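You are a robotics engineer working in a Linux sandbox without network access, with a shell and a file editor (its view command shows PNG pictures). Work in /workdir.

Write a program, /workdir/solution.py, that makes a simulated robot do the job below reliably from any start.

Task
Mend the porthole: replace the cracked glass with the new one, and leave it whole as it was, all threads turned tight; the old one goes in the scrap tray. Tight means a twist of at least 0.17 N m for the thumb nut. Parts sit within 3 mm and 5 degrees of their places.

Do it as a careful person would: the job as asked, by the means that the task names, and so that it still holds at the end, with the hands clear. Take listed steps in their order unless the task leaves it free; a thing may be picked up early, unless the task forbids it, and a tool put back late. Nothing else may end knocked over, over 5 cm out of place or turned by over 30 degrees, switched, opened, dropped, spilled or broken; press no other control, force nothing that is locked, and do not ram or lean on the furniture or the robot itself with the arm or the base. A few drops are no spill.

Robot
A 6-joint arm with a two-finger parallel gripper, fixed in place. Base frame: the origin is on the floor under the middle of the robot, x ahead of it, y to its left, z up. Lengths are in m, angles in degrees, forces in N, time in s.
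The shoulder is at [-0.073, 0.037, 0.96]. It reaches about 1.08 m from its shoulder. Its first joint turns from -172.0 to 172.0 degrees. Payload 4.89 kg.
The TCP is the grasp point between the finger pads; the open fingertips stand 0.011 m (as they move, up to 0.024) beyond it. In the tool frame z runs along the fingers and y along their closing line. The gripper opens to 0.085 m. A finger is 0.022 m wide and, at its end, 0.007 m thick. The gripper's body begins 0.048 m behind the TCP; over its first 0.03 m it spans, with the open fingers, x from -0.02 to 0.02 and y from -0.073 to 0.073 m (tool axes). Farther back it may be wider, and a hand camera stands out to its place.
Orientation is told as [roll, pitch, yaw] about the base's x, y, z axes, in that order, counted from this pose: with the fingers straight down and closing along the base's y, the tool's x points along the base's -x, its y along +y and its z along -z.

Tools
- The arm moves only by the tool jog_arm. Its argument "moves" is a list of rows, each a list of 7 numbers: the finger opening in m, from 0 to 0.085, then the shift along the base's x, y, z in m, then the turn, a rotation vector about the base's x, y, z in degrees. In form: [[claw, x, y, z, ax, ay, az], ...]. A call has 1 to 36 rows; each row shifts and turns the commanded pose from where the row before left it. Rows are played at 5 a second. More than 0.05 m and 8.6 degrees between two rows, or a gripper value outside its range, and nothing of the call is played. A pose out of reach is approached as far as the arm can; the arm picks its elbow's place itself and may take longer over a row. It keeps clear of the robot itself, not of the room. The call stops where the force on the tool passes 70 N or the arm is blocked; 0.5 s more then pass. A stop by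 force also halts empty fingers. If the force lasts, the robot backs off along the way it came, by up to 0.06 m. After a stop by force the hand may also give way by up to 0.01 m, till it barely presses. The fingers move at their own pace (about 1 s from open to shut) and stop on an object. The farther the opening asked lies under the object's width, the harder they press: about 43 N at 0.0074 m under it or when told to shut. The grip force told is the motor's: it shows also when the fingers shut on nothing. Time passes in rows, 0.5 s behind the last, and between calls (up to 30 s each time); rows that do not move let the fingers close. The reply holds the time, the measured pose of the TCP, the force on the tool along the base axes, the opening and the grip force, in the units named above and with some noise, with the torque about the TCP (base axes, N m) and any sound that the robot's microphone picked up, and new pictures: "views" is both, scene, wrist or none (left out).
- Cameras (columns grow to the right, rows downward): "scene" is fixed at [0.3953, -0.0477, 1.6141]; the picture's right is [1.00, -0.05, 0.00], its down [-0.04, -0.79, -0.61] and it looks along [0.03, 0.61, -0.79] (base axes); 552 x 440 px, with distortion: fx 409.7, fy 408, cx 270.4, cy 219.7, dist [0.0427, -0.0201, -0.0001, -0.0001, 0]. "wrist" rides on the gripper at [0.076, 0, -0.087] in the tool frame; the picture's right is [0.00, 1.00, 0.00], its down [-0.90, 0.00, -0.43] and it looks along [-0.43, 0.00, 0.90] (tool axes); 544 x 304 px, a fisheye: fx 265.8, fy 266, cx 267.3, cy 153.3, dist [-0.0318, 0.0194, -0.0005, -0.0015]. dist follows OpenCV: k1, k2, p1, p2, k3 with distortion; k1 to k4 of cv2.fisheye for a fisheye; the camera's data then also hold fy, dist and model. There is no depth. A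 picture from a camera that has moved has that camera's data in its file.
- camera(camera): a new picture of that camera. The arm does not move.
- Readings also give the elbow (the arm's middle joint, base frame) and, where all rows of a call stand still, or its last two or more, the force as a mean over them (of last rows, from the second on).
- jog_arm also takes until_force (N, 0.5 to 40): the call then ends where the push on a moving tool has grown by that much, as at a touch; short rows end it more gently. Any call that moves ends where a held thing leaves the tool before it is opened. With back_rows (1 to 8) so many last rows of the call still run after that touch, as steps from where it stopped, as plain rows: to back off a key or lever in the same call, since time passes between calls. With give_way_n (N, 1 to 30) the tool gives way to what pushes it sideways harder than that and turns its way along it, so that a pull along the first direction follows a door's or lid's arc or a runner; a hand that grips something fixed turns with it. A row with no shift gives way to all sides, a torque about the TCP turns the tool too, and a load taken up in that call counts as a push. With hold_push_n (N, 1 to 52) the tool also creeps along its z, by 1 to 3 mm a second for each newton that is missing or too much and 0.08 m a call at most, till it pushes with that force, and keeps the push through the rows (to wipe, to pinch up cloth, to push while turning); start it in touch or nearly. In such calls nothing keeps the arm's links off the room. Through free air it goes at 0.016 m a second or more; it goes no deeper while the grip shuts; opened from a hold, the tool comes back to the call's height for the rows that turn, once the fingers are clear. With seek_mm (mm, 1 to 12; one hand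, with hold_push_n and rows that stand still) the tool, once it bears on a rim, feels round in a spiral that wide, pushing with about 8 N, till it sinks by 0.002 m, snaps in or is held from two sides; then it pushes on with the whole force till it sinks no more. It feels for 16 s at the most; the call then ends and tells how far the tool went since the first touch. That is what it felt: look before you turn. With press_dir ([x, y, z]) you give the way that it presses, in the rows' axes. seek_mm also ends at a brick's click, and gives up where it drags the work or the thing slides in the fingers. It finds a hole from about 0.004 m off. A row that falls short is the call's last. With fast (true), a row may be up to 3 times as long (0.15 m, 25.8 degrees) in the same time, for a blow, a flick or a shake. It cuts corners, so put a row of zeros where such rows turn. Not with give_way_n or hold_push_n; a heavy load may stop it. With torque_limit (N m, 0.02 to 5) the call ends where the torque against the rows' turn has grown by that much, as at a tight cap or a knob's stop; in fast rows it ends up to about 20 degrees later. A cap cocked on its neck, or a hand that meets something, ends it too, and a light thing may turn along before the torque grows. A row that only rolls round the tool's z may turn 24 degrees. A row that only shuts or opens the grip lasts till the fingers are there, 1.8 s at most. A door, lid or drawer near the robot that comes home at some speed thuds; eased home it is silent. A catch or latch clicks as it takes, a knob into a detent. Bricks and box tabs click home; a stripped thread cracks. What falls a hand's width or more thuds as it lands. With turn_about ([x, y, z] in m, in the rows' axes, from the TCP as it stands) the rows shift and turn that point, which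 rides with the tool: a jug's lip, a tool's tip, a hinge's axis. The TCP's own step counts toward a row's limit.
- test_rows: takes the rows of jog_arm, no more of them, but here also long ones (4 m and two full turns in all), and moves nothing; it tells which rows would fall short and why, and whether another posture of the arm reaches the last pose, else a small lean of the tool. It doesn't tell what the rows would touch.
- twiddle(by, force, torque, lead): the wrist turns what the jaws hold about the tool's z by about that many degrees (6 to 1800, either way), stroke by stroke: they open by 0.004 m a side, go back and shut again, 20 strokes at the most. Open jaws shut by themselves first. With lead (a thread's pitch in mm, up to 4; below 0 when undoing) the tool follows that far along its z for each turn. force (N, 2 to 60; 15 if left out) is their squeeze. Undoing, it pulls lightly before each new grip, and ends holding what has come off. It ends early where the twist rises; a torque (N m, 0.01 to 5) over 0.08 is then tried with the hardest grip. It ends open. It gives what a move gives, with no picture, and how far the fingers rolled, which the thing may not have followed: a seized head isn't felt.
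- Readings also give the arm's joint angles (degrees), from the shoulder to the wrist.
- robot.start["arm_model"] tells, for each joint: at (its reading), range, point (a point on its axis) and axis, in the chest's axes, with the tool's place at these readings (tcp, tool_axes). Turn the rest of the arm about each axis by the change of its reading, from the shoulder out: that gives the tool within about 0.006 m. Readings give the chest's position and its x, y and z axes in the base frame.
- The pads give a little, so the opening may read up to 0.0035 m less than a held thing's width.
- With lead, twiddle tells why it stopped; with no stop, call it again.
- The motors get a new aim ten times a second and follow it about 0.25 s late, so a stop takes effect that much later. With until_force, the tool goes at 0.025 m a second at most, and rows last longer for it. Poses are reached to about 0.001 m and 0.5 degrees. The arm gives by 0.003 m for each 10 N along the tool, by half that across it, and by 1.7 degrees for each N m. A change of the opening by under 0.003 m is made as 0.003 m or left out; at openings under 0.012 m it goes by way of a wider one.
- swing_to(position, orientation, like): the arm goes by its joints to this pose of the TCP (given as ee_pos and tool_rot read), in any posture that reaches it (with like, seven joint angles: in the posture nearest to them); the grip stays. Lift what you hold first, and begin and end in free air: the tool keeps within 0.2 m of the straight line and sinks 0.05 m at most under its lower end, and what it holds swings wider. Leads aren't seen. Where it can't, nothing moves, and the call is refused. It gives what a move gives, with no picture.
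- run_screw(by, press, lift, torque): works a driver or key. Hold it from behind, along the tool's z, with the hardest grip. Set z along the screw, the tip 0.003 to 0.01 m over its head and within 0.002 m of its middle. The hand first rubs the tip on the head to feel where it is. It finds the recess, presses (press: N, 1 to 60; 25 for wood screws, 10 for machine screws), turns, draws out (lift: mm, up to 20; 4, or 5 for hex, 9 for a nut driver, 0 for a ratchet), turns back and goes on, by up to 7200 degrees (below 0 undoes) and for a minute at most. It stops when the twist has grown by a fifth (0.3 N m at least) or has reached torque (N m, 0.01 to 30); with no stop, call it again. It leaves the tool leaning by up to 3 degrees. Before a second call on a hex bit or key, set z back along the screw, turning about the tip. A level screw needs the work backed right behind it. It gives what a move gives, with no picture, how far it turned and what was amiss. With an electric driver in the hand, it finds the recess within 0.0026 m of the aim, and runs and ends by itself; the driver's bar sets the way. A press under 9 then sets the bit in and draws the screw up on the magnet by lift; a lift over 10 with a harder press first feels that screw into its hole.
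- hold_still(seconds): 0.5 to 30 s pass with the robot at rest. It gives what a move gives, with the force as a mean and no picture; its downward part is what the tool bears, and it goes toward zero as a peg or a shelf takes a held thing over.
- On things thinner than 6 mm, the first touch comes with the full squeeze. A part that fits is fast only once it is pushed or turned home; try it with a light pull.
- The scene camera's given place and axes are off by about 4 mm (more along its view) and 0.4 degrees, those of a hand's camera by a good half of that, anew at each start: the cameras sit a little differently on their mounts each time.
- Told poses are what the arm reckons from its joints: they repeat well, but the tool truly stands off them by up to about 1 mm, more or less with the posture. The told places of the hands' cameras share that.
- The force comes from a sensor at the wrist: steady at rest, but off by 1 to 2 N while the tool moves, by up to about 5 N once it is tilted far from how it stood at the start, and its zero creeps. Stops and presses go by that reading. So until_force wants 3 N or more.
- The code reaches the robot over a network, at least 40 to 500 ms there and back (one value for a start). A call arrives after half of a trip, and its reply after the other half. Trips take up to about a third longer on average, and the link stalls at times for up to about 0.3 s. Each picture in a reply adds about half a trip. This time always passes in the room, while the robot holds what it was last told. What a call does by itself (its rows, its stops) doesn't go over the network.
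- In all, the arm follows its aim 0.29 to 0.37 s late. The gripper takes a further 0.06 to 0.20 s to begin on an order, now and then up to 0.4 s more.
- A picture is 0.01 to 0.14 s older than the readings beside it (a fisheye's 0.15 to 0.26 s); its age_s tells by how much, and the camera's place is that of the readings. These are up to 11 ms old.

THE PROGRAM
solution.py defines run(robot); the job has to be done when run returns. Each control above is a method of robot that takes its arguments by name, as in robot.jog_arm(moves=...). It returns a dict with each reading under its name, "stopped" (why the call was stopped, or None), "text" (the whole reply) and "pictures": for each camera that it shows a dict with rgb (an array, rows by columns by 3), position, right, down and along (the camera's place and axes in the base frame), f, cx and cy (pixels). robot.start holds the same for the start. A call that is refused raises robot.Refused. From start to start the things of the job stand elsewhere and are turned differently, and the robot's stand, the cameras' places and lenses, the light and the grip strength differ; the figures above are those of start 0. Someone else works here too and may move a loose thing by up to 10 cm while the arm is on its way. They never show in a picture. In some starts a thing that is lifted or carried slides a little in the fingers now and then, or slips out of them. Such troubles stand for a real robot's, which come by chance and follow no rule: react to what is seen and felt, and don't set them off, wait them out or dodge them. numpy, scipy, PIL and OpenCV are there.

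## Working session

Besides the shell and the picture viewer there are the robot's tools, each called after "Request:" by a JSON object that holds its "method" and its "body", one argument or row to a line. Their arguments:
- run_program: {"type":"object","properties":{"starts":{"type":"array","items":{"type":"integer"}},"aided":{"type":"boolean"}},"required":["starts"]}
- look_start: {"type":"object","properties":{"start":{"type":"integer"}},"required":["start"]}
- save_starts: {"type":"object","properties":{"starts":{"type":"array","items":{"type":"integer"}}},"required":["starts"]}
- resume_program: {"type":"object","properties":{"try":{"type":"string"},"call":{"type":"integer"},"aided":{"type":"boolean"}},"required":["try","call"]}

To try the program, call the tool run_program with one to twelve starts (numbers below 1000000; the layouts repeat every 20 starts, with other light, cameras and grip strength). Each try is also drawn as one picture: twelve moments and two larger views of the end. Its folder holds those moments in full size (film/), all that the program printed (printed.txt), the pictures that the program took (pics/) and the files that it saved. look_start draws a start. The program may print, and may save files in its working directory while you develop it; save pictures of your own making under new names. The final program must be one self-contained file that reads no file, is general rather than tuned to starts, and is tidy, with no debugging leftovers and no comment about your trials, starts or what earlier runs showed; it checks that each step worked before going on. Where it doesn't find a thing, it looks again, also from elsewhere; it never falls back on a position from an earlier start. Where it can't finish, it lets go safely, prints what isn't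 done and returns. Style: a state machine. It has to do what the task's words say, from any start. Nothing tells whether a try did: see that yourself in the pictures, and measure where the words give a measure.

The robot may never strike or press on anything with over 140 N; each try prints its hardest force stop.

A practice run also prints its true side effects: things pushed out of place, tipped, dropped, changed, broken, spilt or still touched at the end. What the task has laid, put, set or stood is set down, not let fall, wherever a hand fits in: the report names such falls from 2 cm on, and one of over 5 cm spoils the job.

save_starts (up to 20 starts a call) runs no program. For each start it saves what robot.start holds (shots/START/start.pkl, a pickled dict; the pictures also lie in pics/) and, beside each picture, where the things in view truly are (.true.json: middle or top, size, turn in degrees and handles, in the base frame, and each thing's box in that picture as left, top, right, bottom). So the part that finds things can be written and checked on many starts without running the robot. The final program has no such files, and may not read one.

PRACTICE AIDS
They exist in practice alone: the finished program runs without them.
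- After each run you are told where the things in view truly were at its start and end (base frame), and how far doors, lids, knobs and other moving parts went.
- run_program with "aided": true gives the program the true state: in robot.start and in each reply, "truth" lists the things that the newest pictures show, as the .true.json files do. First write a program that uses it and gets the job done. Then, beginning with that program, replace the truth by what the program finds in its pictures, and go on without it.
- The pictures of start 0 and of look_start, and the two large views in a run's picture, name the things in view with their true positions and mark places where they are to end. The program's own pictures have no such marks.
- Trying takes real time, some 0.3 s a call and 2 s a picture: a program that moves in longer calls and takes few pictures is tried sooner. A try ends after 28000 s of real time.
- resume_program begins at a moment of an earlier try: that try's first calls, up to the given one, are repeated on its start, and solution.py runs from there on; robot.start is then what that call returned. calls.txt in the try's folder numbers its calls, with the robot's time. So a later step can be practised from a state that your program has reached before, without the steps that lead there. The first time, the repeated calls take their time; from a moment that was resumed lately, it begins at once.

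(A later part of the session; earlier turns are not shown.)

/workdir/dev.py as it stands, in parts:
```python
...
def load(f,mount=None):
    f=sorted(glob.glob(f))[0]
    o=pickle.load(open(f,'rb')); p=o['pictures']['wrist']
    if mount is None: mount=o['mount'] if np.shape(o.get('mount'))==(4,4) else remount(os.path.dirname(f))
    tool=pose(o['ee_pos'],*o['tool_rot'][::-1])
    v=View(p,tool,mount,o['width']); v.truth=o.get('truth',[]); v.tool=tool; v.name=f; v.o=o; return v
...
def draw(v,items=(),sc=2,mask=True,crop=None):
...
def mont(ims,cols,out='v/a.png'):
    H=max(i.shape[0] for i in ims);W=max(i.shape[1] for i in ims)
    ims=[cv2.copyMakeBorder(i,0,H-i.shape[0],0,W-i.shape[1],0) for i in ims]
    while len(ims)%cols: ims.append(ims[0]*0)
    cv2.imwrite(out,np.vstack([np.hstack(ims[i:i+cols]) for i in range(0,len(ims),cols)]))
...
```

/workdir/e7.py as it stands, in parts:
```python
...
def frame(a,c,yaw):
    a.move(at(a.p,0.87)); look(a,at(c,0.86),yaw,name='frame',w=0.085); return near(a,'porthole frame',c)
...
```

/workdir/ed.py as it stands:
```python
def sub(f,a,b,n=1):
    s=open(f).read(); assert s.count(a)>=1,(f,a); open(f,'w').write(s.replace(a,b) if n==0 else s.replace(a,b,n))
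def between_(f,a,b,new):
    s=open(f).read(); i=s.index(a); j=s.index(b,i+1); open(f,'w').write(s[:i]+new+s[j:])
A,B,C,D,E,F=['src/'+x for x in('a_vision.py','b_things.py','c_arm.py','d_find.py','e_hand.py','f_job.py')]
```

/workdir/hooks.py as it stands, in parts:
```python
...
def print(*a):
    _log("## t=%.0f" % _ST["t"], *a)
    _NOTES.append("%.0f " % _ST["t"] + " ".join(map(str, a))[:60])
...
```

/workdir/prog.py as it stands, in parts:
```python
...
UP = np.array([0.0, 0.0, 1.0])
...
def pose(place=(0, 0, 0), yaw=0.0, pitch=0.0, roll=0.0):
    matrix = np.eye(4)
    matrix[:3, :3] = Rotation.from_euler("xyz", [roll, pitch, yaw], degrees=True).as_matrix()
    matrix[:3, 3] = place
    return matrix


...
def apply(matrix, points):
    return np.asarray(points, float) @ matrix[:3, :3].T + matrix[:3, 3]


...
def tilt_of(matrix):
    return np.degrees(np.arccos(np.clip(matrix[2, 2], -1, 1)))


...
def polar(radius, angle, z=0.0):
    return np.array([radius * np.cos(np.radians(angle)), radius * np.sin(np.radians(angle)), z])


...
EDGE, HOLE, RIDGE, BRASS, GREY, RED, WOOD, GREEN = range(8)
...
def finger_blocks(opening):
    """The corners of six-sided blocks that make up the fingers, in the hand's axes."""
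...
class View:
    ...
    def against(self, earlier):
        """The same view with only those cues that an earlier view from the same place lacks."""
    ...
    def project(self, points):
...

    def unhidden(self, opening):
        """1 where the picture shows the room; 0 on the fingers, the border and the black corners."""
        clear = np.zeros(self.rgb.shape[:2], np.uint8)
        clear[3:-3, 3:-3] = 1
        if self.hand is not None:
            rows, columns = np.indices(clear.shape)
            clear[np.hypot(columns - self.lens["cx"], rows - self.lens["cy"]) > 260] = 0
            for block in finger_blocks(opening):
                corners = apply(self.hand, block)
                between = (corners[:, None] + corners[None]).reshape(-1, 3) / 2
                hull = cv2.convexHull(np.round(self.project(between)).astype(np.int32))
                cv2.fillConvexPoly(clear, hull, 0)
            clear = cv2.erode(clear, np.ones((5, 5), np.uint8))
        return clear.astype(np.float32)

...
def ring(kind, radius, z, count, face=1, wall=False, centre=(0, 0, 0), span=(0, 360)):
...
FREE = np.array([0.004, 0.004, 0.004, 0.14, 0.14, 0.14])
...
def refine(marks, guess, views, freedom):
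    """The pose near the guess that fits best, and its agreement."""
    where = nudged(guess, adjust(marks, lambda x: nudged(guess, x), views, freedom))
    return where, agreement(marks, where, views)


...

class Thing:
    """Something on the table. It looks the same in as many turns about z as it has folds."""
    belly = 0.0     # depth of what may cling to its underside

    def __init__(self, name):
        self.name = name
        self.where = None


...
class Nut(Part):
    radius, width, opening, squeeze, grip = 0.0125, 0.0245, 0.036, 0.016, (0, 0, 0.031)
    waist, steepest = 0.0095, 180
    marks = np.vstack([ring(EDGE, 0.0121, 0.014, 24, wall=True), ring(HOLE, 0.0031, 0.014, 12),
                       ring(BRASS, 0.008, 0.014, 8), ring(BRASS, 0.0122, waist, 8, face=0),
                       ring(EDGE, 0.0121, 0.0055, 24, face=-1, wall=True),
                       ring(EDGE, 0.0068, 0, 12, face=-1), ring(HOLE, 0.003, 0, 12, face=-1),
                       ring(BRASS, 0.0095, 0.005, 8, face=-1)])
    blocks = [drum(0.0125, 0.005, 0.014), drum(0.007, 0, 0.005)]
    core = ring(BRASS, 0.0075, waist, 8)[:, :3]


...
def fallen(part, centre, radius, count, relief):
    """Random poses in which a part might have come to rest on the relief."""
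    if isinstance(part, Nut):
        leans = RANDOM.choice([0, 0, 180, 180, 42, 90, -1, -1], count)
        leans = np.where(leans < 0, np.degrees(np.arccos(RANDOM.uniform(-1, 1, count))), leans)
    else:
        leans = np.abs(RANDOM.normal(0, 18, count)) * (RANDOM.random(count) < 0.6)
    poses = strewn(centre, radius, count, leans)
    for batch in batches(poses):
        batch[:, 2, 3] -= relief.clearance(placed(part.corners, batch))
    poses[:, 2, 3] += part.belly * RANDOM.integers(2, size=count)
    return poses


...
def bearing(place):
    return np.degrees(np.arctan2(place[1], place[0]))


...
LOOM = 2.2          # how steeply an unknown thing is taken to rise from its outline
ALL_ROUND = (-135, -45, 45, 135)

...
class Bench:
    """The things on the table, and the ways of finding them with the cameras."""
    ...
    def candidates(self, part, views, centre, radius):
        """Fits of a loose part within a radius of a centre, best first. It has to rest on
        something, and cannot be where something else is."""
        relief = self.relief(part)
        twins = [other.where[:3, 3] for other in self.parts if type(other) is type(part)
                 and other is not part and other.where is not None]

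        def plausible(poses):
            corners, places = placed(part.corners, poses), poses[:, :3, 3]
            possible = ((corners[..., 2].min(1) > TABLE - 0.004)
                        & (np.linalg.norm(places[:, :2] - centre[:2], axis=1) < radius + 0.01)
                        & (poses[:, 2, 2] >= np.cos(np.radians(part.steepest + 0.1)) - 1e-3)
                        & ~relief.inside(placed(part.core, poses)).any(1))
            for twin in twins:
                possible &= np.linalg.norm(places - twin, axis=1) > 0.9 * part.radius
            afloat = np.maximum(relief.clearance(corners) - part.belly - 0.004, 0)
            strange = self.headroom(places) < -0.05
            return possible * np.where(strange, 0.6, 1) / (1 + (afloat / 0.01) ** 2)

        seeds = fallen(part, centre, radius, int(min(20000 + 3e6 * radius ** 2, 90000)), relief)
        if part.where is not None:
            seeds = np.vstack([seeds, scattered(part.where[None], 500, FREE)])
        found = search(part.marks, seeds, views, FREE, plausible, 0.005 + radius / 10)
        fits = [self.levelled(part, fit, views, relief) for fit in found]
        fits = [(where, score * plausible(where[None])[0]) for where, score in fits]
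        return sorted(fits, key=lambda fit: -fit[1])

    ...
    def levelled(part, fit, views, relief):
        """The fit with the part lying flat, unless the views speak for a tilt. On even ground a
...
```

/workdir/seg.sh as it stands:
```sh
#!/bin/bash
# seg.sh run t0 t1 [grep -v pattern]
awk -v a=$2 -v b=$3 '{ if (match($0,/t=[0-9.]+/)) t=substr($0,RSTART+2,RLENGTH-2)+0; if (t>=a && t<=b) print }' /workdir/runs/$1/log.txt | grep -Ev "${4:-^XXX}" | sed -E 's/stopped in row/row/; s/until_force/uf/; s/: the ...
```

```bash
cd /workdir && for r in 022_start322 022_start327 022_start331 023_start340 023_start349 024_start366 024_start375 023_start352 024_start371 021_start311; do echo $r; grep -E "^## |^LOCATE|uf=|^  c" runs/$r/log.txt | awk '/^LOCATE/{last=$0; if(w){print "   next:", $0; w=0}} /^  c/{c=$0} /did not close|fingers met/{if(!d){print "   prev:",last; print "   ",substr(c,1,150); w=1; d=1}}' | cut -c1-150; done; cat x_nutloop.py
```

```text
022_start322
   prev: LOCATE second nut [476.5 576.3 740.2 y0.0 t0.0] err [-0.5, 1.3, 0.2] tilt 0
      c255 t=776.3 n=1  [0.4769, 0.5763, 0.7712] [0.1, 0.1, 14.8] F [-0.1, -0.1, 0.9] Tz -0.02 w 0.0164 0.1 q7 28.4 
   next: LOCATE second nut [527.3 589.6 739.9 y0.0 t0.0] err [-0.7, 0.6, -0.1] tilt 0
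022_start327
   prev: LOCATE third nut [455.4 342.0 740.1 y0.0 t0.0] err [-0.6, 1.0, 0.1] tilt 0
      c246 t=832.0 n=1  [0.4554, 0.3424, 0.7711] [-0.1, 0.1, 0.1] F [-0.5, 0.7, 0.2] Tz 0.0 w 0.0156 0.0 q7 26.0 
   next: LOCATE third nut [399.8 334.2 740.2 y0.0 t0.0] err [-1.2, 1.2, 0.2] tilt 0
022_start331
   prev: LOCATE first nut [660.0 477.0 739.4 y0.0 t0.0] err [-0.0, 0.0, -0.6] tilt 0
      c190 t=631.6 n=1  [0.6599, 0.4771, 0.7703] [0.0, 0.0, 0.0] F [0.1, -1.1, 0.0] Tz 0.0 w 0.0165 0.0 q7 28.5 
   next: LOCATE first nut [708.2 495.6 739.2 y0.0 t0.0] err [0.2, 0.6, -0.8] tilt 0
023_start340
   prev: LOCATE second nut [445.0 594.5 740.3 y0.0 t0.0] err [-1.0, 0.5, 0.3] tilt 0
      c203 t=665.7 n=1  [0.4451, 0.5944, 0.7714] [0.1, 0.1, 0.0] F [0.3, -0.8, 0.2] Tz 0.0 w 0.0156 0.1 q7 46.1 
   next: LOCATE second nut [430.0 649.2 739.8 y0.0 t0.0] err [-1.0, 1.2, -0.2] tilt 0
023_start349
   prev: LOCATE second nut [508.6 527.1 739.5 y0.0 t0.0] err [0.6, 0.1, -0.5] tilt 0
      c260 t=773.0 n=1  [0.5087, 0.5272, 0.7705] [0.0, 0.1, 0.0] F [0.7, 0.2, 0.5] Tz 0.02 w 0.0158 0.0 q7 38.4 
   next: LOCATE second nut [504.3 470.9 758.4 y0.0 t180.0] err [-0.7, -0.1, 4.4] tilt 0
024_start366
   prev: LOCATE first nut [694.7 473.1 738.9 y0.0 t0.0] err [-0.3, 0.1, -1.1] tilt 0
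      c210 t=698.0 n=1  [0.6945, 0.4727, 0.7697] [0.0, 0.1, 14.8] F [0.0, 1.0, 0.7] Tz -0.01 w 0.0161 0.2 q7 12.1 
   next: LOCATE first nut [704.9 419.3 738.8 y0.0 t0.0] err [0.9, 0.3, -1.2] tilt 0
024_start375
   prev: LOCATE second nut [516.2 512.7 739.8 y0.0 t0.0] err [0.2, 0.7, -0.2] tilt 0
      c230 t=775.4 n=1  [0.5162, 0.513, 0.771] [-0.2, 0.1, 0.1] F [0.4, 0.9, 0.1] Tz 0.01 w 0.0165 0.0 q7 37.1 
   next: LOCATE second nut [508.4 575.3 739.9 y0.0 t0.0] err [-0.6, 0.3, -0.1] tilt 0
023_start352
   prev: LOCATE guard [473.9 515.4 740.4 y4.4 t0.0] err [-0.4, 0.2, 0.4] tilt 0
      c173 t=572.8 n=1  [0.4741, 0.5151, 0.7775] [-0.1, 0.1, 4.2] F [0.0, 0.2, 0.0] Tz 0.03 w 0.0055 0.1 q7 35.3 
   next: LOCATE guard [422.7 539.2 740.0 y35.7 t0.0] err [0.3, -0.1, 0.0] tilt 0
024_start371
   prev: LOCATE new glass [576.0 341.0 750.1 y89.8 t17.8] err [0.0, -0.6, 0.7] tilt 18
      c138 t=441.8 n=10 until_force=6 [0.576, 0.3522, 0.785] [-17.2, 4.7, 14.1] F [0.9, -0.4, 0.6] Tz -0.01 w 0.0663 0.0 q7 14.4 stopped in row 10: th
   next: LOCATE new glass [576.3 340.8 750.0 y89.8 t17.8] err [0.3, -0.8, 0.6] tilt 18
021_start311
   prev: LOCATE new glass [576.3 340.9 749.7 y88.7 t17.8] err [0.3, -0.6, 0.3] tilt 18
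      c138 t=443.3 n=10 until_force=6 [0.5767, 0.3519, 0.7845] [-17.8, 0.0, -1.2] F [0.9, 0.1, 1.5] Tz -0.01 w 0.0665 0.0 q7 30.3 stopped in row 10: t
   next: LOCATE new glass [576.2 340.9 749.9 y88.9 t17.8] err [0.2, -0.6, 0.5] tilt 18

def _truth_locate(self, part, f=Bench.locate):
    if not isinstance(part, Nut) or not _ST.get("loop"): return f(self, part)
    def find():
        c = [t for t in _ST["truth"] if t["name"] == "thumb nut" and all(np.linalg.norm(apply(n.where, (0, 0, .007)) - t["centre"]) > 0.008 for n in self.nuts if n is not part)]
        return c[0] if c else None
    last = part.where[:3, 3]; first = _ST["n"]
    views = self.views_of(last, 0.1, (-50, 50)); t = find()
    if t is None: self.survey(); t = find()
    if t is None: _log("LOST"); raise RuntimeError("lost")
    c = np.array(t["centre"])
    if np.linalg.norm((c - last)[:2]) > 0.03: views = self.views_of(c, 0.1, (-50, 50))
    near = np.abs(apply(np.linalg.inv(self.frame.where), c)[:2]).max() < 0.105; k = _ST["n"]
    if near: views = views + [self.arm.look(*self.travel(self.frame.where @ hand)) for _, hand in self.album]
    seeds = np.array([pose(c, b, t["tilt"]) @ pose((0, 0, -0.007)) for b in range(0, 360, 5)])
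    def prior(P): return np.exp(-((P[:, :3, 3] + 0.007 * P[:, :3, 2] - c) ** 2).sum(1) / 0.002 ** 2 - ((np.degrees(np.arccos(P[:, 2, 2].clip(-1, 1))) - t["tilt"]) / 6) ** 2)
    where = seeds[rough_match(part.marks, seeds, views, 1).argmax()]
    if 3 < t["tilt"] < 177: where = refine(part.marks, where, views, FREE / 4)[0]
    _log("SAMPLE", part.name, c, t["tilt"], near, _f(where), "%.2f" % agreement(part.marks, where, views))
    b = self; _pk.dump(dict(snap=_snapshot(_ST["job"], "x"), nut=b.nuts.index(part), truth=t, where=where, first=first, k=k, near=near, album=_ST["album"]), open("sample%03d.pk" % first, "wb"))
    part.where = turned_like(where, part.where, 0)
Bench.locate = _truth_locate
def _remember(self, views, f=Bench.remember): _ST["album"] = _ST["n"] - 4; f(self, views)
Bench.remember = _remember
def _loop(self):
    bench, handler, arm = self.bench, self.handler, self.arm
    _ST["loop"] = True
    nuts = bench.nuts[:3 - len(self.to_remove)]; nut = _ST.setdefault("nut", nuts[0])
    if not self.put_aside(nut): return self.remove_guard
    nut = _ST["nut"] = nuts[int(_RNG.integers(len(nuts)))]
    bench.look_at(nut); handler.take(nut)
    here = arm.aim[:3, 3]; seat = (bench.frame.where @ nut.seat)[:3, 3]
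    for _ in range(50):
        p = seat + (here - seat) * _RNG.random() + polar(0.015 * _RNG.random(), 360 * _RNG.random())
        if np.abs(apply(np.linalg.inv(bench.frame.where), p)[:2]).max() < 0.08: break
    handler.carry(pose(p, yaw_of(arm.aim)))
    way = polar(0.006, 360 * _RNG.random()); arm.opening = 0.033
    arm.play([[0.033, way[0], way[1], 0, 0, 0, 0]] * 2); _log("DROP", nut.name, _f(arm.hand @ handler.grip))
    raise Dropped("let fall on purpose")
def _rg(self, f=Job.remove_guard):
    return _loop(self) if _layout() in _LOOPS else f(self)
_rg.__name__ = "remove_guard"; Job.remove_guard = _rg
def _rn(self, f=Job.remove_nuts):
    return self.remove_guard if 3 - len(self.to_remove) >= _LOOPS.get(_layout(), 9) else f(self)
_rn.__name__ = "remove_nuts"; Job.remove_nuts = _rn
```

```bash
cd /workdir && cat x_a.py | head -20; ls *.py; cat > nutset.py <<'EOF'
from dev import *
import types
def samples():
    out=[]
    for f in sorted(glob.glob('runs/018_start25[4-7]/sample*.pk')):
        s=pickle.load(open(f,'rb')); s['dir']=os.path.dirname(f); s['file']=f; out.append(s)
    return out
def bench_of(s):
    b=Bench(None); d=s['snap']
    for t,w in zip([b.frame,b.tray,b.board,*b.parts],d['where']): t.where=w
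    for p,(f,se,h) in zip(b.parts,d['parts']): p.fitted,p.seat=f,se
    b.spots,b.bare,b.unknown,b.surveys=d['maps']
    return b
def views_of(s):
    L=lambda n: load('%s/%03d.pkl'%(s['dir'],n))
    close=[L(s['k']-2),L(s['k']-1)]
    alb=[(L(s['k']+i),L(s['album']+i)) for i in range(4)] if s['near'] else []
    return close,alb
if __name__=='__main__':
    import collections
    C=collections.Counter()
    for s in samples():
        t=s['truth']; z=t['centre'][2]; ti=t['tilt']
        C[('0' if ti<3 else '180' if ti>177 else '<30' if ti<30 else '<60' if ti<60 else '<120' if ti<120 else '<177', 'table' if z<0.7555 else 'low' if z<0.772 else 'mid' if z<0.79 else 'high', bool(s['near']))]+=1
    for k in sorted(C): print(k,C[k])
EOF
python3 nutset.py
```

```text
import os as _os
_RNG = np.random.default_rng(int.from_bytes(_os.urandom(4), "little"))
_DROPS = {}
def _carry(self, goal, f=Handler.carry):
    job = _ST["job"]; part = self.held; key = (part.name, job.pending.__name__[:3])
    chance = _CHANCE(part)
    if _DROPS.get(key, 0) >= _MOST or _RNG.random() > chance: return f(self, goal)
    arm = self.arm; play = arm.play
    def cut(rows, **k):
        arm.play = play
        n = int(_RNG.integers(0, len(rows))); _DROPS[key] = _DROPS.get(key, 0) + 1
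        for r in rows[n:]: r[0] = min(WIDE, part.width + 0.008)
        arm.opening = min(WIDE, part.width + 0.008)
        play(rows[:n + 2], **k); _log("DROP", part.name, n, len(rows), _f(arm.hand @ self.grip))
        raise Dropped("let fall on purpose")
    arm.play = cut
    try: f(self, goal)
    finally: arm.play = play
Handler.carry = _carry
base.py
cols.py
dev.py
dump.py
e1.py
e2.py
e3.py
e4.py
e5.py
e6.py
e7.py
e8.py
ed.py
ed1.py
hooks.py
inhand.py
probe.py
prog.py
show.py
solution.py
t1.py
t2.py
t3.py
t4.py
t5.py
t6.py
t7.py
t8.py
t9.py
x_a.py
x_drop.py
x_exp.py
x_exp2.py
x_exp3.py
x_exp4.py
x_exp5.py
x_exp6.py
x_exp7.py
x_exp8.py
x_find.py
x_lib.py
x_nutloop.py
('0', 'low', True) 2
('0', 'mid', True) 17
('0', 'table', False) 156
('0', 'table', True) 3
('180', 'mid', True) 2
('180', 'table', False) 1
('180', 'table', True) 1
('<120', 'table', False) 110
('<177', 'mid', True) 1
('<177', 'table', True) 1
('<30', 'table', False) 5
('<60', 'low', True) 2
('<60', 'mid', True) 2
('<60', 'table', False) 9
```

```bash
cd /workdir && cat > t2.py <<'EOF'
from nutset import *
S=samples(); seen=[]; keep=[]
for s in S:
    t=s['truth']; key=np.r_[t['centre'],t['tilt']/3000]
    if any(np.linalg.norm(key-k)<0.004 for k in seen): continue
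    seen.append(key); keep.append(s)
print(len(keep))
hard=[s for s in keep if s['near'] or s['truth']['tilt']>3]
easy=[s for s in keep if s not in hard] if False else [s for s in keep if not(s['near'] or s['truth']['tilt']>3)]
print(len(hard),len(easy))
pickle.dump(hard+easy[::8],open('v/nutset.pk','wb'))
ims=[]
for s in hard[:48]:
    close,alb=views_of(s); im=draw(close[0],(),3,False,(s['truth']['centre'],32))
    cv2.putText(im,'%d t%d z%d'%(len(ims),s['truth']['tilt'],1000*s['truth']['centre'][2]),(2,14),0,.5,(255,255,255),1); ims.append(im)
mont(ims,8)
EOF
python3 t2.py; ./seg.sh 023_start349 773 835 "^  c" | head
```

```text
45
29 16
## t=773 fit nuts: the fingers did not close on the second nut
== STATE recover t=773 call 260
  pic 61
SPOT frame r=0.01 [623.0 469.9 740.0 y-10.4 t0.0] 0.76 err [0.0, -0.1, 0.5] tilt 0
  pic 62
  pic 63
CANDIDATES second nut r=0.04 [539.3 497.9 778.4 y18.1 t62.1] 0.21 [544.2 499.6 772.2 y117.1 t67.6] 0.19 [541.1 498.4 776.1 y-174.4 t63.8] 0.14
  pic 64
  pic 65
  pic 66
```

View /workdir/v/a.png

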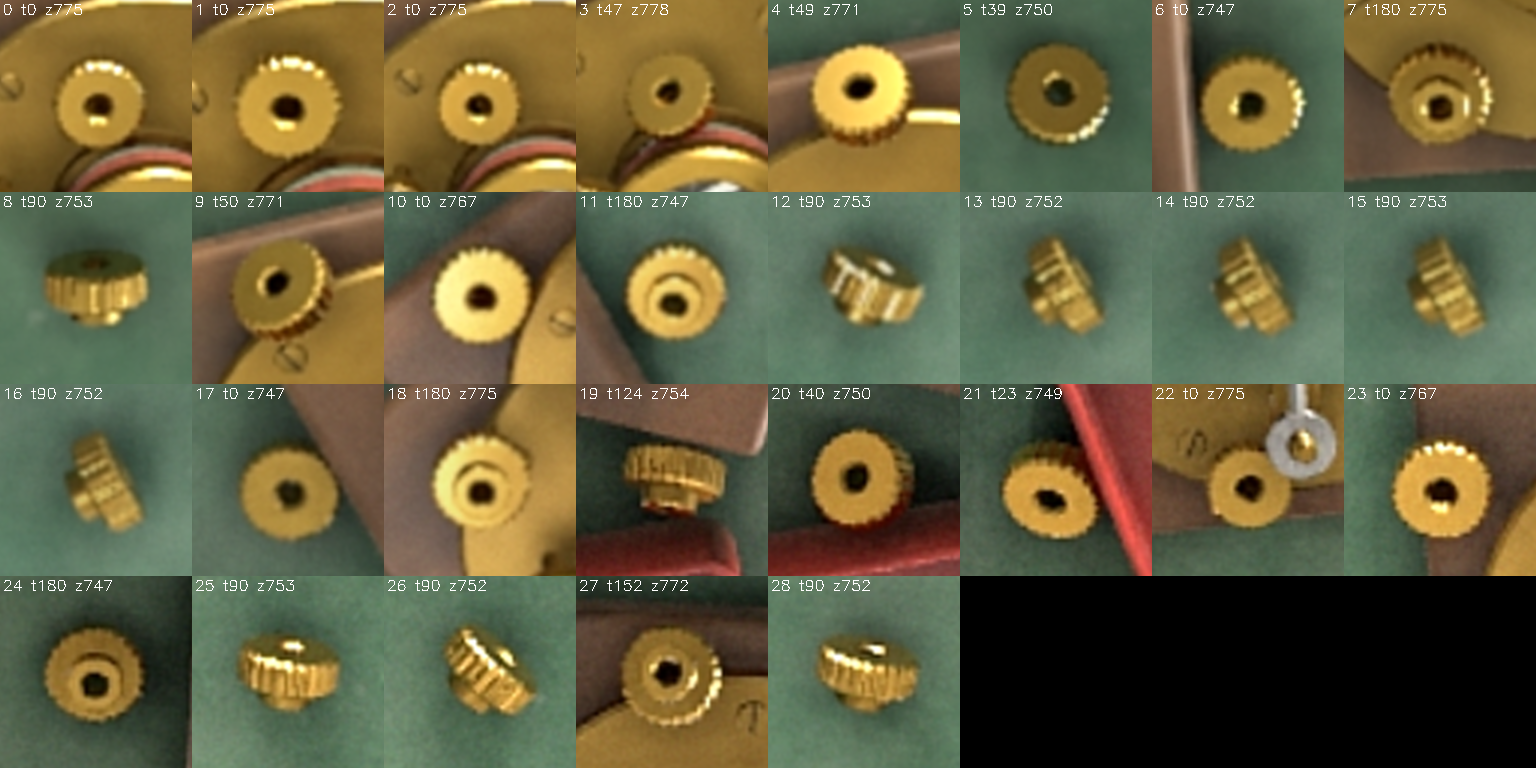

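```bash
cd /workdir && cat > t3.py <<'EOF'
from nutset import *
S=pickle.load(open('v/nutset.pk','rb'))
def err(s,w):
    t=s['truth']; c=apply(w,(0,0,.007)); a=np.degrees(np.arccos(np.clip(w[:3,2]@s['where'][:3,2],-1,1)))
    return 1000*np.linalg.norm(c-t['centre']), abs(tilt_of(w)-t['tilt']), a
def one(i):
    s=S[i]; b=bench_of(s); nut=b.nuts[s['nut']]; nut.where=None; close,alb=views_of(s); c=np.array(s['truth']['centre'])
    r='%2d t%3d z%d '%(i,s['truth']['tilt'],1000*c[2])
    f=b.candidates(nut,close,c+polar(.012,i*77),0.035)
    e=err(s,f[0][0]); r+='close %.2f e%4.1f/%3.0f/%3.0f %s'%(f[0][1],*e,'  ' if e[0]<3 and e[1]<12 else 'XX')
    if alb:
        f=b.candidates(nut,[v.against(e) for v,e in alb],b.frame.where[:3,3],0.11)
        e=err(s,f[0][0]); r+=' chg %.2f e%4.1f/%3.0f %s'%(f[0][1],*e[:2],'  ' if e[0]<3 and e[1]<12 else 'XX')
    return r
if __name__=='__main__':
    from multiprocessing import Pool
    with Pool(2) as p:
        for r in p.map(one,range(len(S))): print(r)
EOF
export OMP_NUM_THREADS=1 OPENBLAS_NUM_THREADS=1; time python3 t3.py
```

```text
 0 t  0 z775 close 0.79 e 0.4/  0/  0    chg 0.58 e 0.8/  0   
 1 t  0 z775 close 0.71 e 0.6/  0/  0    chg 0.64 e 1.0/  0   
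 2 t  0 z775 close 0.76 e 1.2/  0/  0    chg 0.58 e 0.5/  0   
 3 t 47 z778 close 0.70 e 0.9/  5/  4    chg 0.53 e 2.1/  0   
 4 t 49 z771 close 0.82 e 1.2/  0/  6    chg 0.61 e 2.5/  1   
 5 t 39 z750 close 0.80 e 1.5/  3/  2   
 6 t  0 z747 close 0.71 e 0.8/  0/  0    chg 0.71 e 0.6/  0   
 7 t180 z775 close 0.66 e 0.3/  0/  0    chg 0.66 e 0.8/  0   
 8 t 90 z753 close 0.59 e 0.6/  1/  2   
 9 t 50 z771 close 0.76 e 1.0/  3/  4    chg 0.61 e 3.3/  1 XX
10 t  0 z767 close 0.78 e 1.1/  0/  0    chg 0.71 e 1.0/  0   
11 t180 z747 close 0.60 e 1.9/  0/  0    chg 0.54 e146.2/  0 XX
12 t 90 z753 close 0.38 e 5.2/  4/176 XX
13 t 90 z752 close 0.60 e 6.1/  1/177 XX
14 t 90 z752 close 0.63 e 0.2/  1/  1   
15 t 90 z753 close 0.61 e 1.0/  0/  1   
16 t 90 z752 close 0.60 e 1.3/  2/  1   
17 t  0 z747 close 0.74 e 0.9/  0/  0    chg 0.57 e156.5/180 XX
18 t180 z775 close 0.47 e 0.8/180/180 XX chg 0.58 e 1.1/  0   
19 t124 z754 close 0.59 e 1.0/  3/  8    chg 0.12 e133.4/ 47 XX
20 t 40 z750 close 0.77 e 0.8/  2/  6   
21 t 23 z749 close 0.60 e 1.6/ 10/ 13   
22 t  0 z775 close 0.69 e 1.9/  0/  0    chg 0.62 e 0.5/  0   
23 t  0 z767 close 0.73 e 2.6/ 20/ 20 XX chg 0.76 e 1.4/  0   
24 t180 z747 close 0.77 e 1.1/  0/  0   
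25 t 90 z753 close 0.46 e 4.5/  4/  5 XX
26 t 90 z752 close 0.57 e 0.6/  0/  0   
27 t152 z772 close 0.78 e 2.2/  2/  4    chg 0.62 e 0.7/  2   
28 t 90 z752 close 0.55 e 3.5/  9/171 XX
29 t  0 z747 close 0.74 e 0.5/  0/  0   
30 t  0 z747 close 0.74 e 0.4/  0/  0   
real	1m0.822s
user	1m55.638s
sys	0m2.126s
```

```bash
cd /workdir && cat > ed1.py <<'EOF'
from ed import *
sub(B,'''                       ring(EDGE, 0.0068, 0, 12, face=-1), ring(HOLE, 0.003, 0, 12, face=-1),
                       ring(BRASS, 0.0095, 0.005, 8, face=-1)])''','''                       ring(EDGE, 0.0068, 0, 16, face=-1, wall=True),
                       ring(HOLE, 0.003, 0, 12, face=-1), ring(BRASS, 0.0095, 0.005, 8, face=-1),
                       ring(BRASS, 0.0068, 0.002, 8, face=0), knurl(0.0122, waist, 24)])''')
sub(B,'''class Thing:''','''def knurl(radius, z, count):
    """Upright lines round a wall."""
    marks = ring(EDGE, radius, z, count, face=0)
    marks[:, 3:6] = UP
    return marks


class Thing:''')
EOF
python3 ed1.py; export OMP_NUM_THREADS=1 OPENBLAS_NUM_THREADS=1; time python3 t3.py
```

```text
 0 t  0 z775 close 0.66 e 0.5/  0/  0    chg 0.49 e 0.8/  0   
 1 t  0 z775 close 0.60 e 0.6/  0/  0    chg 0.55 e 0.6/  0   
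 2 t  0 z775 close 0.65 e 1.3/  0/  0    chg 0.48 e 0.7/  0   
 3 t 47 z778 close 0.58 e 0.7/  5/  4    chg 0.42 e 1.0/  2   
 4 t 49 z771 close 0.68 e 1.3/  2/  7    chg 0.51 e 1.1/  1   
 5 t 39 z750 close 0.70 e 1.4/  3/  1   
 6 t  0 z747 close 0.64 e 0.8/  0/  0    chg 0.55 e 0.9/  0   
 7 t180 z775 close 0.58 e 0.3/  0/  0    chg 0.60 e 0.9/  0   
 8 t 90 z753 close 0.56 e 0.9/  0/  2   
 9 t 50 z771 close 0.64 e 1.2/  3/  4    chg 0.48 e 1.7/  2   
10 t  0 z767 close 0.70 e 1.4/  6/  6    chg 0.58 e 0.9/  0   
11 t180 z747 close 0.51 e 2.0/  0/  0    chg 0.48 e146.2/  0 XX
12 t 90 z753 close 0.36 e 1.3/  0/  2   
13 t 90 z752 close 0.56 e 0.6/  1/  4   
14 t 90 z752 close 0.53 e 0.5/  1/  2   
15 t 90 z753 close 0.57 e 0.7/  2/  2   
16 t 90 z752 close 0.58 e 1.3/  1/  2   
17 t  0 z747 close 0.63 e 0.8/  0/  0    chg 0.52 e156.7/180 XX
18 t180 z775 close 0.50 e 0.3/  0/  0    chg 0.52 e 1.2/  0   
19 t124 z754 close 0.49 e 6.1/  1/  0 XX chg 0.16 e135.4/124 XX
20 t 40 z750 close 0.67 e 0.6/  3/  3   
21 t 23 z749 close 0.47 e 2.0/ 23/ 23 XX
22 t  0 z775 close 0.63 e 0.9/  7/  7    chg 0.53 e 0.5/  0   
23 t  0 z767 close 0.67 e 1.4/ 11/ 11    chg 0.62 e 1.3/  0   
24 t180 z747 close 0.68 e 1.1/  0/  0   
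25 t 90 z753 close 0.49 e 0.6/  3/  3   
26 t 90 z752 close 0.54 e 0.6/  0/  0   
27 t152 z772 close 0.71 e 2.4/  1/  7    chg 0.58 e 0.8/  2   
28 t 90 z752 close 0.45 e 1.3/  2/  6   
29 t  0 z747 close 0.63 e 0.5/  0/  0   
30 t  0 z747 close 0.63 e 0.2/  0/  0   
real	0m59.480s
user	1m53.505s
sys	0m1.593s
```

```bash
cd /workdir && cat > ed1.py <<'EOF'
from ed import *
sub(B,'''                       ring(EDGE, 0.0068, 0, 16, face=-1, wall=True),
                       ring(HOLE, 0.003, 0, 12, face=-1), ring(BRASS, 0.0095, 0.005, 8, face=-1),
                       ring(BRASS, 0.0068, 0.002, 8, face=0), knurl(0.0122, waist, 24)])''','''                       ring(EDGE, 0.0068, 0, 12, face=-1), ring(HOLE, 0.003, 0, 12, face=-1),
                       ring(BRASS, 0.0095, 0.005, 8, face=-1),
                       side_on(ring(EDGE, 0.0068, 0, 24, face=0)),
                       side_on(ring(BRASS, 0.0068, 0.002, 12, face=0)),
                       side_on(knurl(0.0122, waist, 36))])''')
sub(B,'''class Thing:''','''def side_on(marks):
    """The marks, showing only where their face is turned almost fully to the camera."""
    return marks * np.r_[[1] * 6, [0.19] * 6, 1]


class Thing:''')
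EOF
python3 ed1.py; export OMP_NUM_THREADS=1 OPENBLAS_NUM_THREADS=1; time python3 t3.py
cat > t4.py <<'EOF'
from nutset import *
S=pickle.load(open('v/nutset.pk','rb')); ims=[]
for i in (8,12,13,19,21,25,28,23):
    s=S[i]; close,alb=views_of(s)
    for v in close:
        c=v.project(np.array(s['truth']['centre'])); cut=lambda a: cv2.resize(cv2.getRectSubPix(a,(64,64),(float(c[0]),float(c[1]))),None,fx=2,fy=2)
        g=lambda k: cv2.cvtColor((255*cut(np.ascontiguousarray(v.cues[k,...,0]))).astype(np.uint8),cv2.COLOR_GRAY2BGR)
        ims+=[draw(v,(),2,False,(s['truth']['centre'],32)),g(BRASS),g(GREEN)]
mont(ims,12)
EOF
python3 t4.py
```

```text
 0 t  0 z775 close 0.79 e 0.6/  0/  0    chg 0.57 e 0.8/  0   
 1 t  0 z775 close 0.71 e 0.6/  0/  0    chg 0.65 e 0.8/  0   
 2 t  0 z775 close 0.76 e 1.4/  0/  0    chg 0.57 e 0.6/  0   
 3 t 47 z778 close 0.71 e 1.1/  2/  0    chg 0.46 e 0.8/  2   
 4 t 49 z771 close 0.82 e 1.3/  1/  7    chg 0.55 e 2.4/  1   
 5 t 39 z750 close 0.82 e 1.3/  5/  3   
 6 t  0 z747 close 0.73 e 0.8/  0/  0    chg 0.71 e 0.7/  0   
 7 t180 z775 close 0.66 e 0.3/  0/  0    chg 0.66 e 0.8/  0   
 8 t 90 z753 close 0.62 e 0.6/  0/  2   
 9 t 50 z771 close 0.73 e 1.2/  3/  5    chg 0.58 e 3.4/  1 XX
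10 t  0 z767 close 0.79 e 0.8/  0/  0    chg 0.72 e 0.8/  0   
11 t180 z747 close 0.60 e 1.9/  0/  0    chg 0.54 e146.2/  0 XX
12 t 90 z753 close 0.42 e 1.0/  5/  5   
13 t 90 z752 close 0.60 e 0.6/  1/  3   
14 t 90 z752 close 0.62 e 0.1/  1/  1   
15 t 90 z753 close 0.62 e 0.3/  1/  1   
16 t 90 z752 close 0.62 e 1.2/  2/  2   
17 t  0 z747 close 0.73 e 0.8/  0/  0    chg 0.57 e156.5/180 XX
18 t180 z775 close 0.49 e 0.8/180/180 XX chg 0.58 e 1.1/  0   
19 t124 z754 close 0.58 e 1.7/  5/  4    chg 0.16 e134.1/107 XX
20 t 40 z750 close 0.74 e 0.8/  3/  5   
21 t 23 z749 close 0.56 e 2.1/ 23/ 23 XX
22 t  0 z775 close 0.69 e 2.0/  0/  0    chg 0.62 e 0.5/  0   
23 t  0 z767 close 0.75 e 2.0/ 15/ 15 XX chg 0.79 e 0.9/  5   
24 t180 z747 close 0.77 e 1.1/  0/  0   
25 t 90 z753 close 0.50 e 0.8/  4/  4   
26 t 90 z752 close 0.59 e 0.5/  1/  0   
27 t152 z772 close 0.78 e 2.2/  1/  4    chg 0.61 e 0.8/  2   
28 t 90 z752 close 0.48 e 3.5/  1/  5 XX
29 t  0 z747 close 0.74 e 0.5/  0/  0   
30 t  0 z747 close 0.74 e 0.3/  0/  0   
real	1m1.770s
user	1m58.214s
sys	0m2.730s
```

View /workdir/v/a.png

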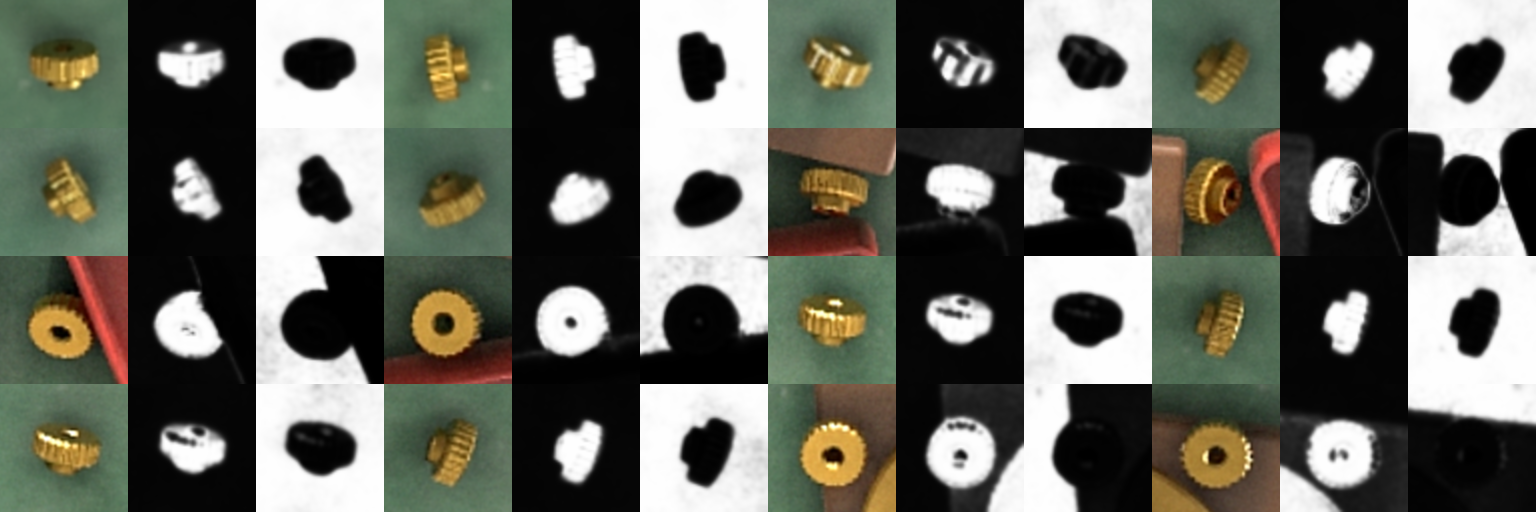

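```bash
cd /workdir && cat > ed1.py <<'EOF'
from ed import *
sub(A,'''            for block in finger_blocks(opening):
                corners = apply(self.hand, block)
                between = (corners[:, None] + corners[None]).reshape(-1, 3) / 2
                hull = cv2.convexHull(np.round(self.project(between)).astype(np.int32))
                cv2.fillConvexPoly(clear, hull, 0)
            clear = cv2.erode''','''            clear[self.silhouette(finger_blocks(opening), self.hand) > 0] = 0
            clear = cv2.erode''')
sub(A,'''    def unhidden(self, opening):''','''    def silhouette(self, blocks, where):
        """1 on the pixels that some convex blocks cover when they are at a pose."""
        covered = np.zeros(self.rgb.shape[:2], np.uint8)
        for block in blocks:
            corners = apply(where, block)
            between = (corners[:, None] + corners[None]).reshape(-1, 3) / 2
            hull = cv2.convexHull(np.round(self.project(between)).astype(np.int32))
            cv2.fillConvexPoly(covered, hull, 1)
        return covered

    def contrast(self, blocks, where):
        """How clearly brass of this outline stands out from what is round it, from 0 to 1."""
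        covered = self.silhouette(blocks, where)
        inner, outer = (step(covered, np.ones((size, size), np.uint8))
                        for step, size in ((cv2.erode, 3), (cv2.dilate, 5)))
        inner = (inner - cv2.erode(inner, np.ones((5, 5), np.uint8))) * self.clear
        outer = (outer - covered) * self.clear
        weights = inner / (inner.sum() + 5) - outer / (outer.sum() + 5)
        return max(0.0, (weights * self.cues[BRASS, ..., 0]).sum(),
                   -(weights * self.cues[GREEN, ..., 0]).sum())

    def unhidden(self, opening):''')
sub(D,'''        fits = [self.levelled(part, fit, views, relief) for fit in found]
''','''        if isinstance(part, Nut):
            found += [refine(part.marks, found[0][0] @ pose(2 * height * UP, pitch=180), views, FREE)
                      for height in (0.007, part.waist)]
        fits = [self.levelled(part, fit, views, relief) for fit in found]
        if isinstance(part, Nut):
            fits = [(where, score + OUTLINE * (np.mean([view.contrast(part.blocks, where)
                                                        for view in views]) - 0.5))
                    for where, score in fits]
''')
sub(D,'ALL_ROUND =','OUTLINE = 0.5       # weight of a nut\'s outline beside the agreement of its lines\nALL_ROUND =')
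EOF
python3 ed1.py; export OMP_NUM_THREADS=1 OPENBLAS_NUM_THREADS=1; time python3 t3.py; grep -n -B3 -A1 "pic" runs/024_start372/log.txt | grep -B4 "738.2 719.9\|624.8 422.7" | grep "pic\|CAND" | cut -c1-100 | head -8;  ./seg.sh 023_start349 773 835 "^  c" | tail -7
```

```text
 0 t  0 z775 close 0.54 e 0.6/  0/  0    chg 0.35 e 0.8/  0   
 1 t  0 z775 close 0.46 e 0.6/  0/  0    chg 0.43 e 0.8/  0   
 2 t  0 z775 close 0.51 e 1.4/  0/  0    chg 0.35 e 0.6/  0   
 3 t 47 z778 close 0.47 e 0.7/  2/  1    chg 0.21 e 0.8/  2   
 4 t 49 z771 close 0.71 e 1.3/  1/  7    chg 0.52 e 2.4/  1   
 5 t 39 z750 close 0.96 e 1.3/  5/  3   
 6 t  0 z747 close 0.77 e 0.8/  0/  0    chg 0.74 e 0.7/  0   
 7 t180 z775 close 0.49 e 0.3/  0/  0    chg 0.51 e 0.8/  0   
 8 t 90 z753 close 0.76 e 0.6/  0/  3   
 9 t 50 z771 close 0.67 e 1.2/  3/  5    chg 0.50 e 3.4/  1 XX
10 t  0 z767 close 0.72 e 0.7/  0/  0    chg 0.74 e 0.8/  0   
11 t180 z747 close 0.69 e 1.9/  0/  0    chg 0.45 e146.2/  0 XX
12 t 90 z753 close 0.49 e 1.0/  5/  5   
13 t 90 z752 close 0.72 e 0.6/  1/  3   
14 t 90 z752 close 0.74 e 0.1/  1/  1   
15 t 90 z753 close 0.76 e 0.5/  0/  0   
16 t 90 z752 close 0.75 e 1.2/  2/  2   
17 t  0 z747 close 0.83 e 0.8/  0/  0    chg 0.48 e156.5/180 XX
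18 t180 z775 close 0.43 e 0.4/  0/  0    chg 0.49 e 1.1/  0   
19 t124 z754 close 0.58 e 1.7/  5/  4    chg 0.03 e134.1/107 XX
20 t 40 z750 close 0.77 e 0.8/  3/  5   
21 t 23 z749 close 0.62 e 2.1/ 23/ 23 XX
22 t  0 z775 close 0.59 e 1.8/  0/  0    chg 0.53 e 0.5/  0   
23 t  0 z767 close 0.80 e 2.0/ 15/ 15 XX chg 0.84 e 0.9/  5   
24 t180 z747 close 0.92 e 1.1/  0/  0   
25 t 90 z753 close 0.62 e 0.7/  3/  3   
26 t 90 z752 close 0.73 e 0.5/  1/  0   
27 t152 z772 close 0.66 e 2.2/  1/  4    chg 0.56 e 0.8/  2   
28 t 90 z752 close 0.59 e 3.2/  3/  4 XX
29 t  0 z747 close 0.84 e 0.5/  0/  0   
30 t  0 z747 close 0.81 e 0.3/  0/  0   
373:  pic 67
375:  pic 68
376-CANDIDATES first nut r=0.04 [624.8 422.7 810.5 y38.3 t114.0] 0.51 [625.8 423.6 807.0 y-157.0 t11
485:  pic 105
487:  pic 106
488-CANDIDATES first nut r=0.04 [738.2 719.9 758.0 y-138.2 t129.9] 0.53 [740.2 716.9 759.5 y109.3 t1
CHANGES 
CANDIDATES second nut r=0.11 [504.3 470.9 758.4 y-1.6 t180.0] 0.46 [675.5 438.6 782.3 y37.4 t156.8] 0.19 [669.3 462.7 825.9 y-178.1 t180.0] 0.18
LOCATE second nut [504.3 470.9 758.4 y0.0 t180.0] err [-0.7, -0.1, 4.4] tilt 0
CHOOSE [502.9 465.5 769.7 y75.0 t15.0]
## t=832 fit nuts: the second nut met something on its way
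== STATE recover t=832 call 275
CHOOSE [472.3 384.5 761.8 y109.0 t65.0]
real	1m1.585s
user	1m58.347s
sys	0m1.903s
```

```bash
cd /workdir && cat >> nutset.py <<'EOF'
def bench_at(run,call):
    fs=sorted(glob.glob('runs/%s/state*.pk'%run),key=lambda f:int(f.split('state')[-1][:-3]))
    f=[f for f in fs if int(f.split('state')[-1][:-3])<=call][-1]
    return bench_of({'snap':pickle.load(open(f,'rb'))})
def P(run,*ns): return [load('runs/%s/%03d.pkl'%(run,n)) for n in ns]
def _f(T): return "[%.1f %.1f %.1f b%.0f t%.1f]" % (*(1000 * T[:3, 3]), bearing(T[:3,2]), tilt_of(T))
def show(f,n=3): print(' '.join('%s %.2f'%(_f(w),s) for w,s in f[:n]))
EOF
cat > t4.py <<'EOF'
from nutset import *
r='024_start372'; b=bench_at(r,209); nut=b.nuts[0]; nut.where=None
for ns,c in (((62,63),(.464,.341,.75)),((67,68),(.616,.414,.786)),((105,106),(.742,.721,.76))):
    show(b.candidates(nut,P(r,*ns),np.array(c),.035))
o=pickle.load(open('runs/%s/000.pkl'%r,'rb')); sc=o['pictures']['scene']['rgb'][:,:,::-1]
mont([draw(P(r,105)[0],(),1,False),sc],2)
print([(t['name'],t['centre'],t['size']) for t in o['truth'] if 'porthole' not in t['name']])
EOF
python3 t4.py
```

```text
[468.2 340.3 753.3 b130 t92.5] 0.64 [455.3 354.9 753.2 b-49 t88.8] 0.41 [454.2 354.7 757.5 b-46 t93.3] 0.41
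[608.7 407.4 804.1 b15 t77.1] 0.17 [607.4 407.1 806.9 b12 t80.1] 0.14 [627.3 412.5 808.6 b-165 t104.2] 0.13
[727.3 717.9 747.7 b101 t60.2] 0.13 [723.9 734.9 756.4 b-79 t119.3] 0.10 [713.3 732.3 745.4 b87 t60.6] 0.08Traceback (most recent call last):
  File "/workdir/t4.py", line 7, in <module>
    print([(t['name'],t['centre'],t['size']) for t in o['truth'] if 'porthole' not in t['name']])
                      ~^^^^^^^^^^
KeyError: 'centre'
```

View /workdir/v/a.png

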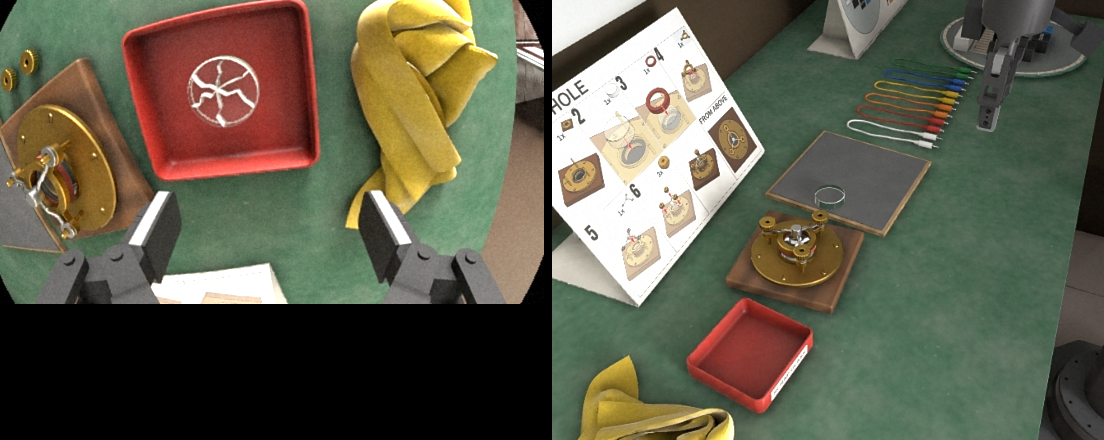

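```bash
cd /workdir && ./seg.sh 023_start349 815 1010 "CANDID|pic|SPOT" | cut -c1-150 | grep -v "w 0.08"; ./seg.sh 023_start340 1015 1200 "pic|SPOT|^  c" | cut -c1-150 | head -14
```

```text
  c273 t=817.0 n=1  [0.5031, 0.4654, 0.7692] [-0.2, -15.0, 75.1] F [0.2, -0.1, 0.5] Tz 0.01 w 0.0241 37.9 q7 -43.7 
  c274 t=818.4 n=3 uf=9 [0.5029, 0.4654, 0.7767] [-0.2, -15.0, 75.1] F [0.0, -0.4, -0.8] Tz -0.01 w 0.0241 38.0 q7 -43.7 
  c275 t=832.4 n=36 uf=14.499996167386424 [0.5717, 0.499, 1.0129] [-130.8, 46.6, 62.5] F [-0.3, -0.2, -1.4] Tz 0.16 w 0.0244 38.4 q7 -165.2 row 35: th
## t=832 fit nuts: the second nut met something on its way
== STATE recover t=832 call 275
  c276 t=833.8 n=3 uf=9 [0.5717, 0.4987, 1.0183] [-130.7, 46.7, 62.6] F [-0.6, -0.4, -1.5] Tz 0.17 w 0.0244 38.2 q7 -165.1 
CHOOSE [472.3 384.5 761.8 y109.0 t65.0]
  c278 t=849.6 n=34 uf=9.583839728212316 [0.4723, 0.3848, 0.772] [0.8, 64.7, 109.9] F [0.9, 3.0, -0.6] Tz -0.12 w 0.0244 39.0 q7 -37.3 
  c279 t=852.3 n=11 uf=4 [0.4723, 0.3847, 0.7613] [0.2, 65.1, 109.4] F [0.2, 2.2, 0.2] Tz 0.02 w 0.0244 38.6 q7 -36.6 row 10
LOWER second nut -0.5
  c280 t=853.8 n=1  [0.4724, 0.3848, 0.7613] [0.2, 65.1, 108.9] F [0.2, 1.8, -0.2] Tz 0.0 w 0.0363 0.1 q7 -36.1 
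  c281 t=855.2 n=3  [0.4615, 0.4148, 0.776] [0.2, 65.1, 108.8] F [0.7, 2.7, -0.5] Tz -0.1 w 0.0363 0.1 q7 -33.7 
SURVEY None
LOCATE second nut [482.9 375.9 752.4 y-78.8 t90.0] err [-0.8, 5.0, 0.4] tilt 90
CHOOSE [485.7 361.7 770.8 y101.2 t15.0]
  c306 t=956.0 n=8  [0.487, 0.3541, 0.798] [0.1, -14.8, 100.9] F [0.6, -0.4, 0.0] Tz 0.01 w 0.0363 0.0 q7 -81.6 
  c307 t=958.8 n=10 uf=6 [0.4861, 0.3621, 0.7712] [0.0, -14.7, 101.4] F [-0.1, -0.5, 0.0] Tz -0.01 w 0.0363 0.0 q7 -81.2 
  c308 t=960.9 n=1  [0.4861, 0.362, 0.7711] [0.3, -15.1, 101.3] F [0.4, -0.7, 0.1] Tz 0.0 w 0.0241 38.0 q7 -81.4 
  c309 t=962.7 n=5 uf=9 [0.4861, 0.3619, 0.7852] [0.4, -15.1, 101.3] F [0.1, -0.3, -1.1] Tz -0.03 w 0.0241 37.1 q7 -81.4 
  c310 t=971.6 n=36 uf=10.015093472306841 [0.5752, 0.4952, 0.8335] [-23.0, 63.1, 154.3] F [0.2, 0.9, -1.6] Tz -0.06 w 0.0241 37.6 q7 -145.4 
  c311 t=973.6 n=5 uf=10.015093472306841 [0.587, 0.5129, 0.8335] [-2.0, 74.1, 175.9] F [0.0, 0.6, -1.3] Tz 0.0 w 0.0241 37.9 q7 -161.6 row 5: the arm 
## t=974 fit nuts: the second nut met something on its way
== STATE recover t=974 call 311
  c312 t=975.0 n=3 uf=9 [0.5866, 0.5128, 0.8401] [-2.4, 74.1, 175.7] F [0.3, 1.2, -1.9] Tz -0.1 w 0.0241 37.6 q7 -161.6 
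  c313 t=978.4 n=36 uf=4 [0.5874, 0.5135, 0.8468] [-4.6, 74.5, 173.5] F [-0.3, 1.0, -1.6] Tz -0.07 w 0.0241 37.2 q7 -161.5 row 9: the arm was blocked 
  c314 t=979.8 n=1  [0.5875, 0.5134, 0.8467] [-4.6, 74.6, 173.5] F [-0.4, 0.7, -1.1] Tz -0.04 w 0.036 0.1 q7 -161.6 
  c315 t=981.2 n=3  [0.5532, 0.5138, 0.856] [-4.6, 74.6, 173.5] F [0.6, 1.4, -1.8] Tz -0.13 w 0.036 0.0 q7 -160.1 
## t=1025 fit nuts: the held part slipped out of the fingers
== STATE recover t=1025 call 318
CANDIDATES first nut r=0.04 [613.1 460.3 738.9 y-78.4 t0.0] 0.74 [613.1 460.3 738.9 y84.5 t0.0] 0.73 [613.1 460.3 738.9 y-12.4 t0.0] 0.73
LOCATE first nut [613.1 460.3 738.9 y0.0 t0.0] err [0.1, 1.3, -1.1] tilt 0
CHOOSE [613.1 460.3 769.9 y0.0 t0.0]
## t=1054 fit nuts: the held part slipped out of the fingers
== STATE recover t=1054 call 329
CANDIDATES first nut r=0.04 [610.2 446.4 744.7 y-50.1 t34.1] 0.44 [572.5 477.2 784.0 y-131.5 t110.3] 0.23 [615.7 440.3 740.5 y59.6 t0.0] 0.00
CANDIDATES first nut r=0.02 [615.8 440.1 754.0 y87.9 t180.0] 0.74 [615.6 438.9 737.6 y64.0 t0.0] 0.50 [615.7 440.1 740.3 y130.5 t0.0] 0.48
LOCATE first nut [615.8 440.1 754.0 y0.0 t180.0] err [2.8, -18.9, -0.0] tilt 0
CHOOSE [610.4 437.0 767.7 y30.0 t15.0]
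## t=1095 fit nuts: the first nut met something on its way
== STATE recover t=1095 call 342
CHOOSE [687.3 432.2 763.0 y105.2 t65.0]
```

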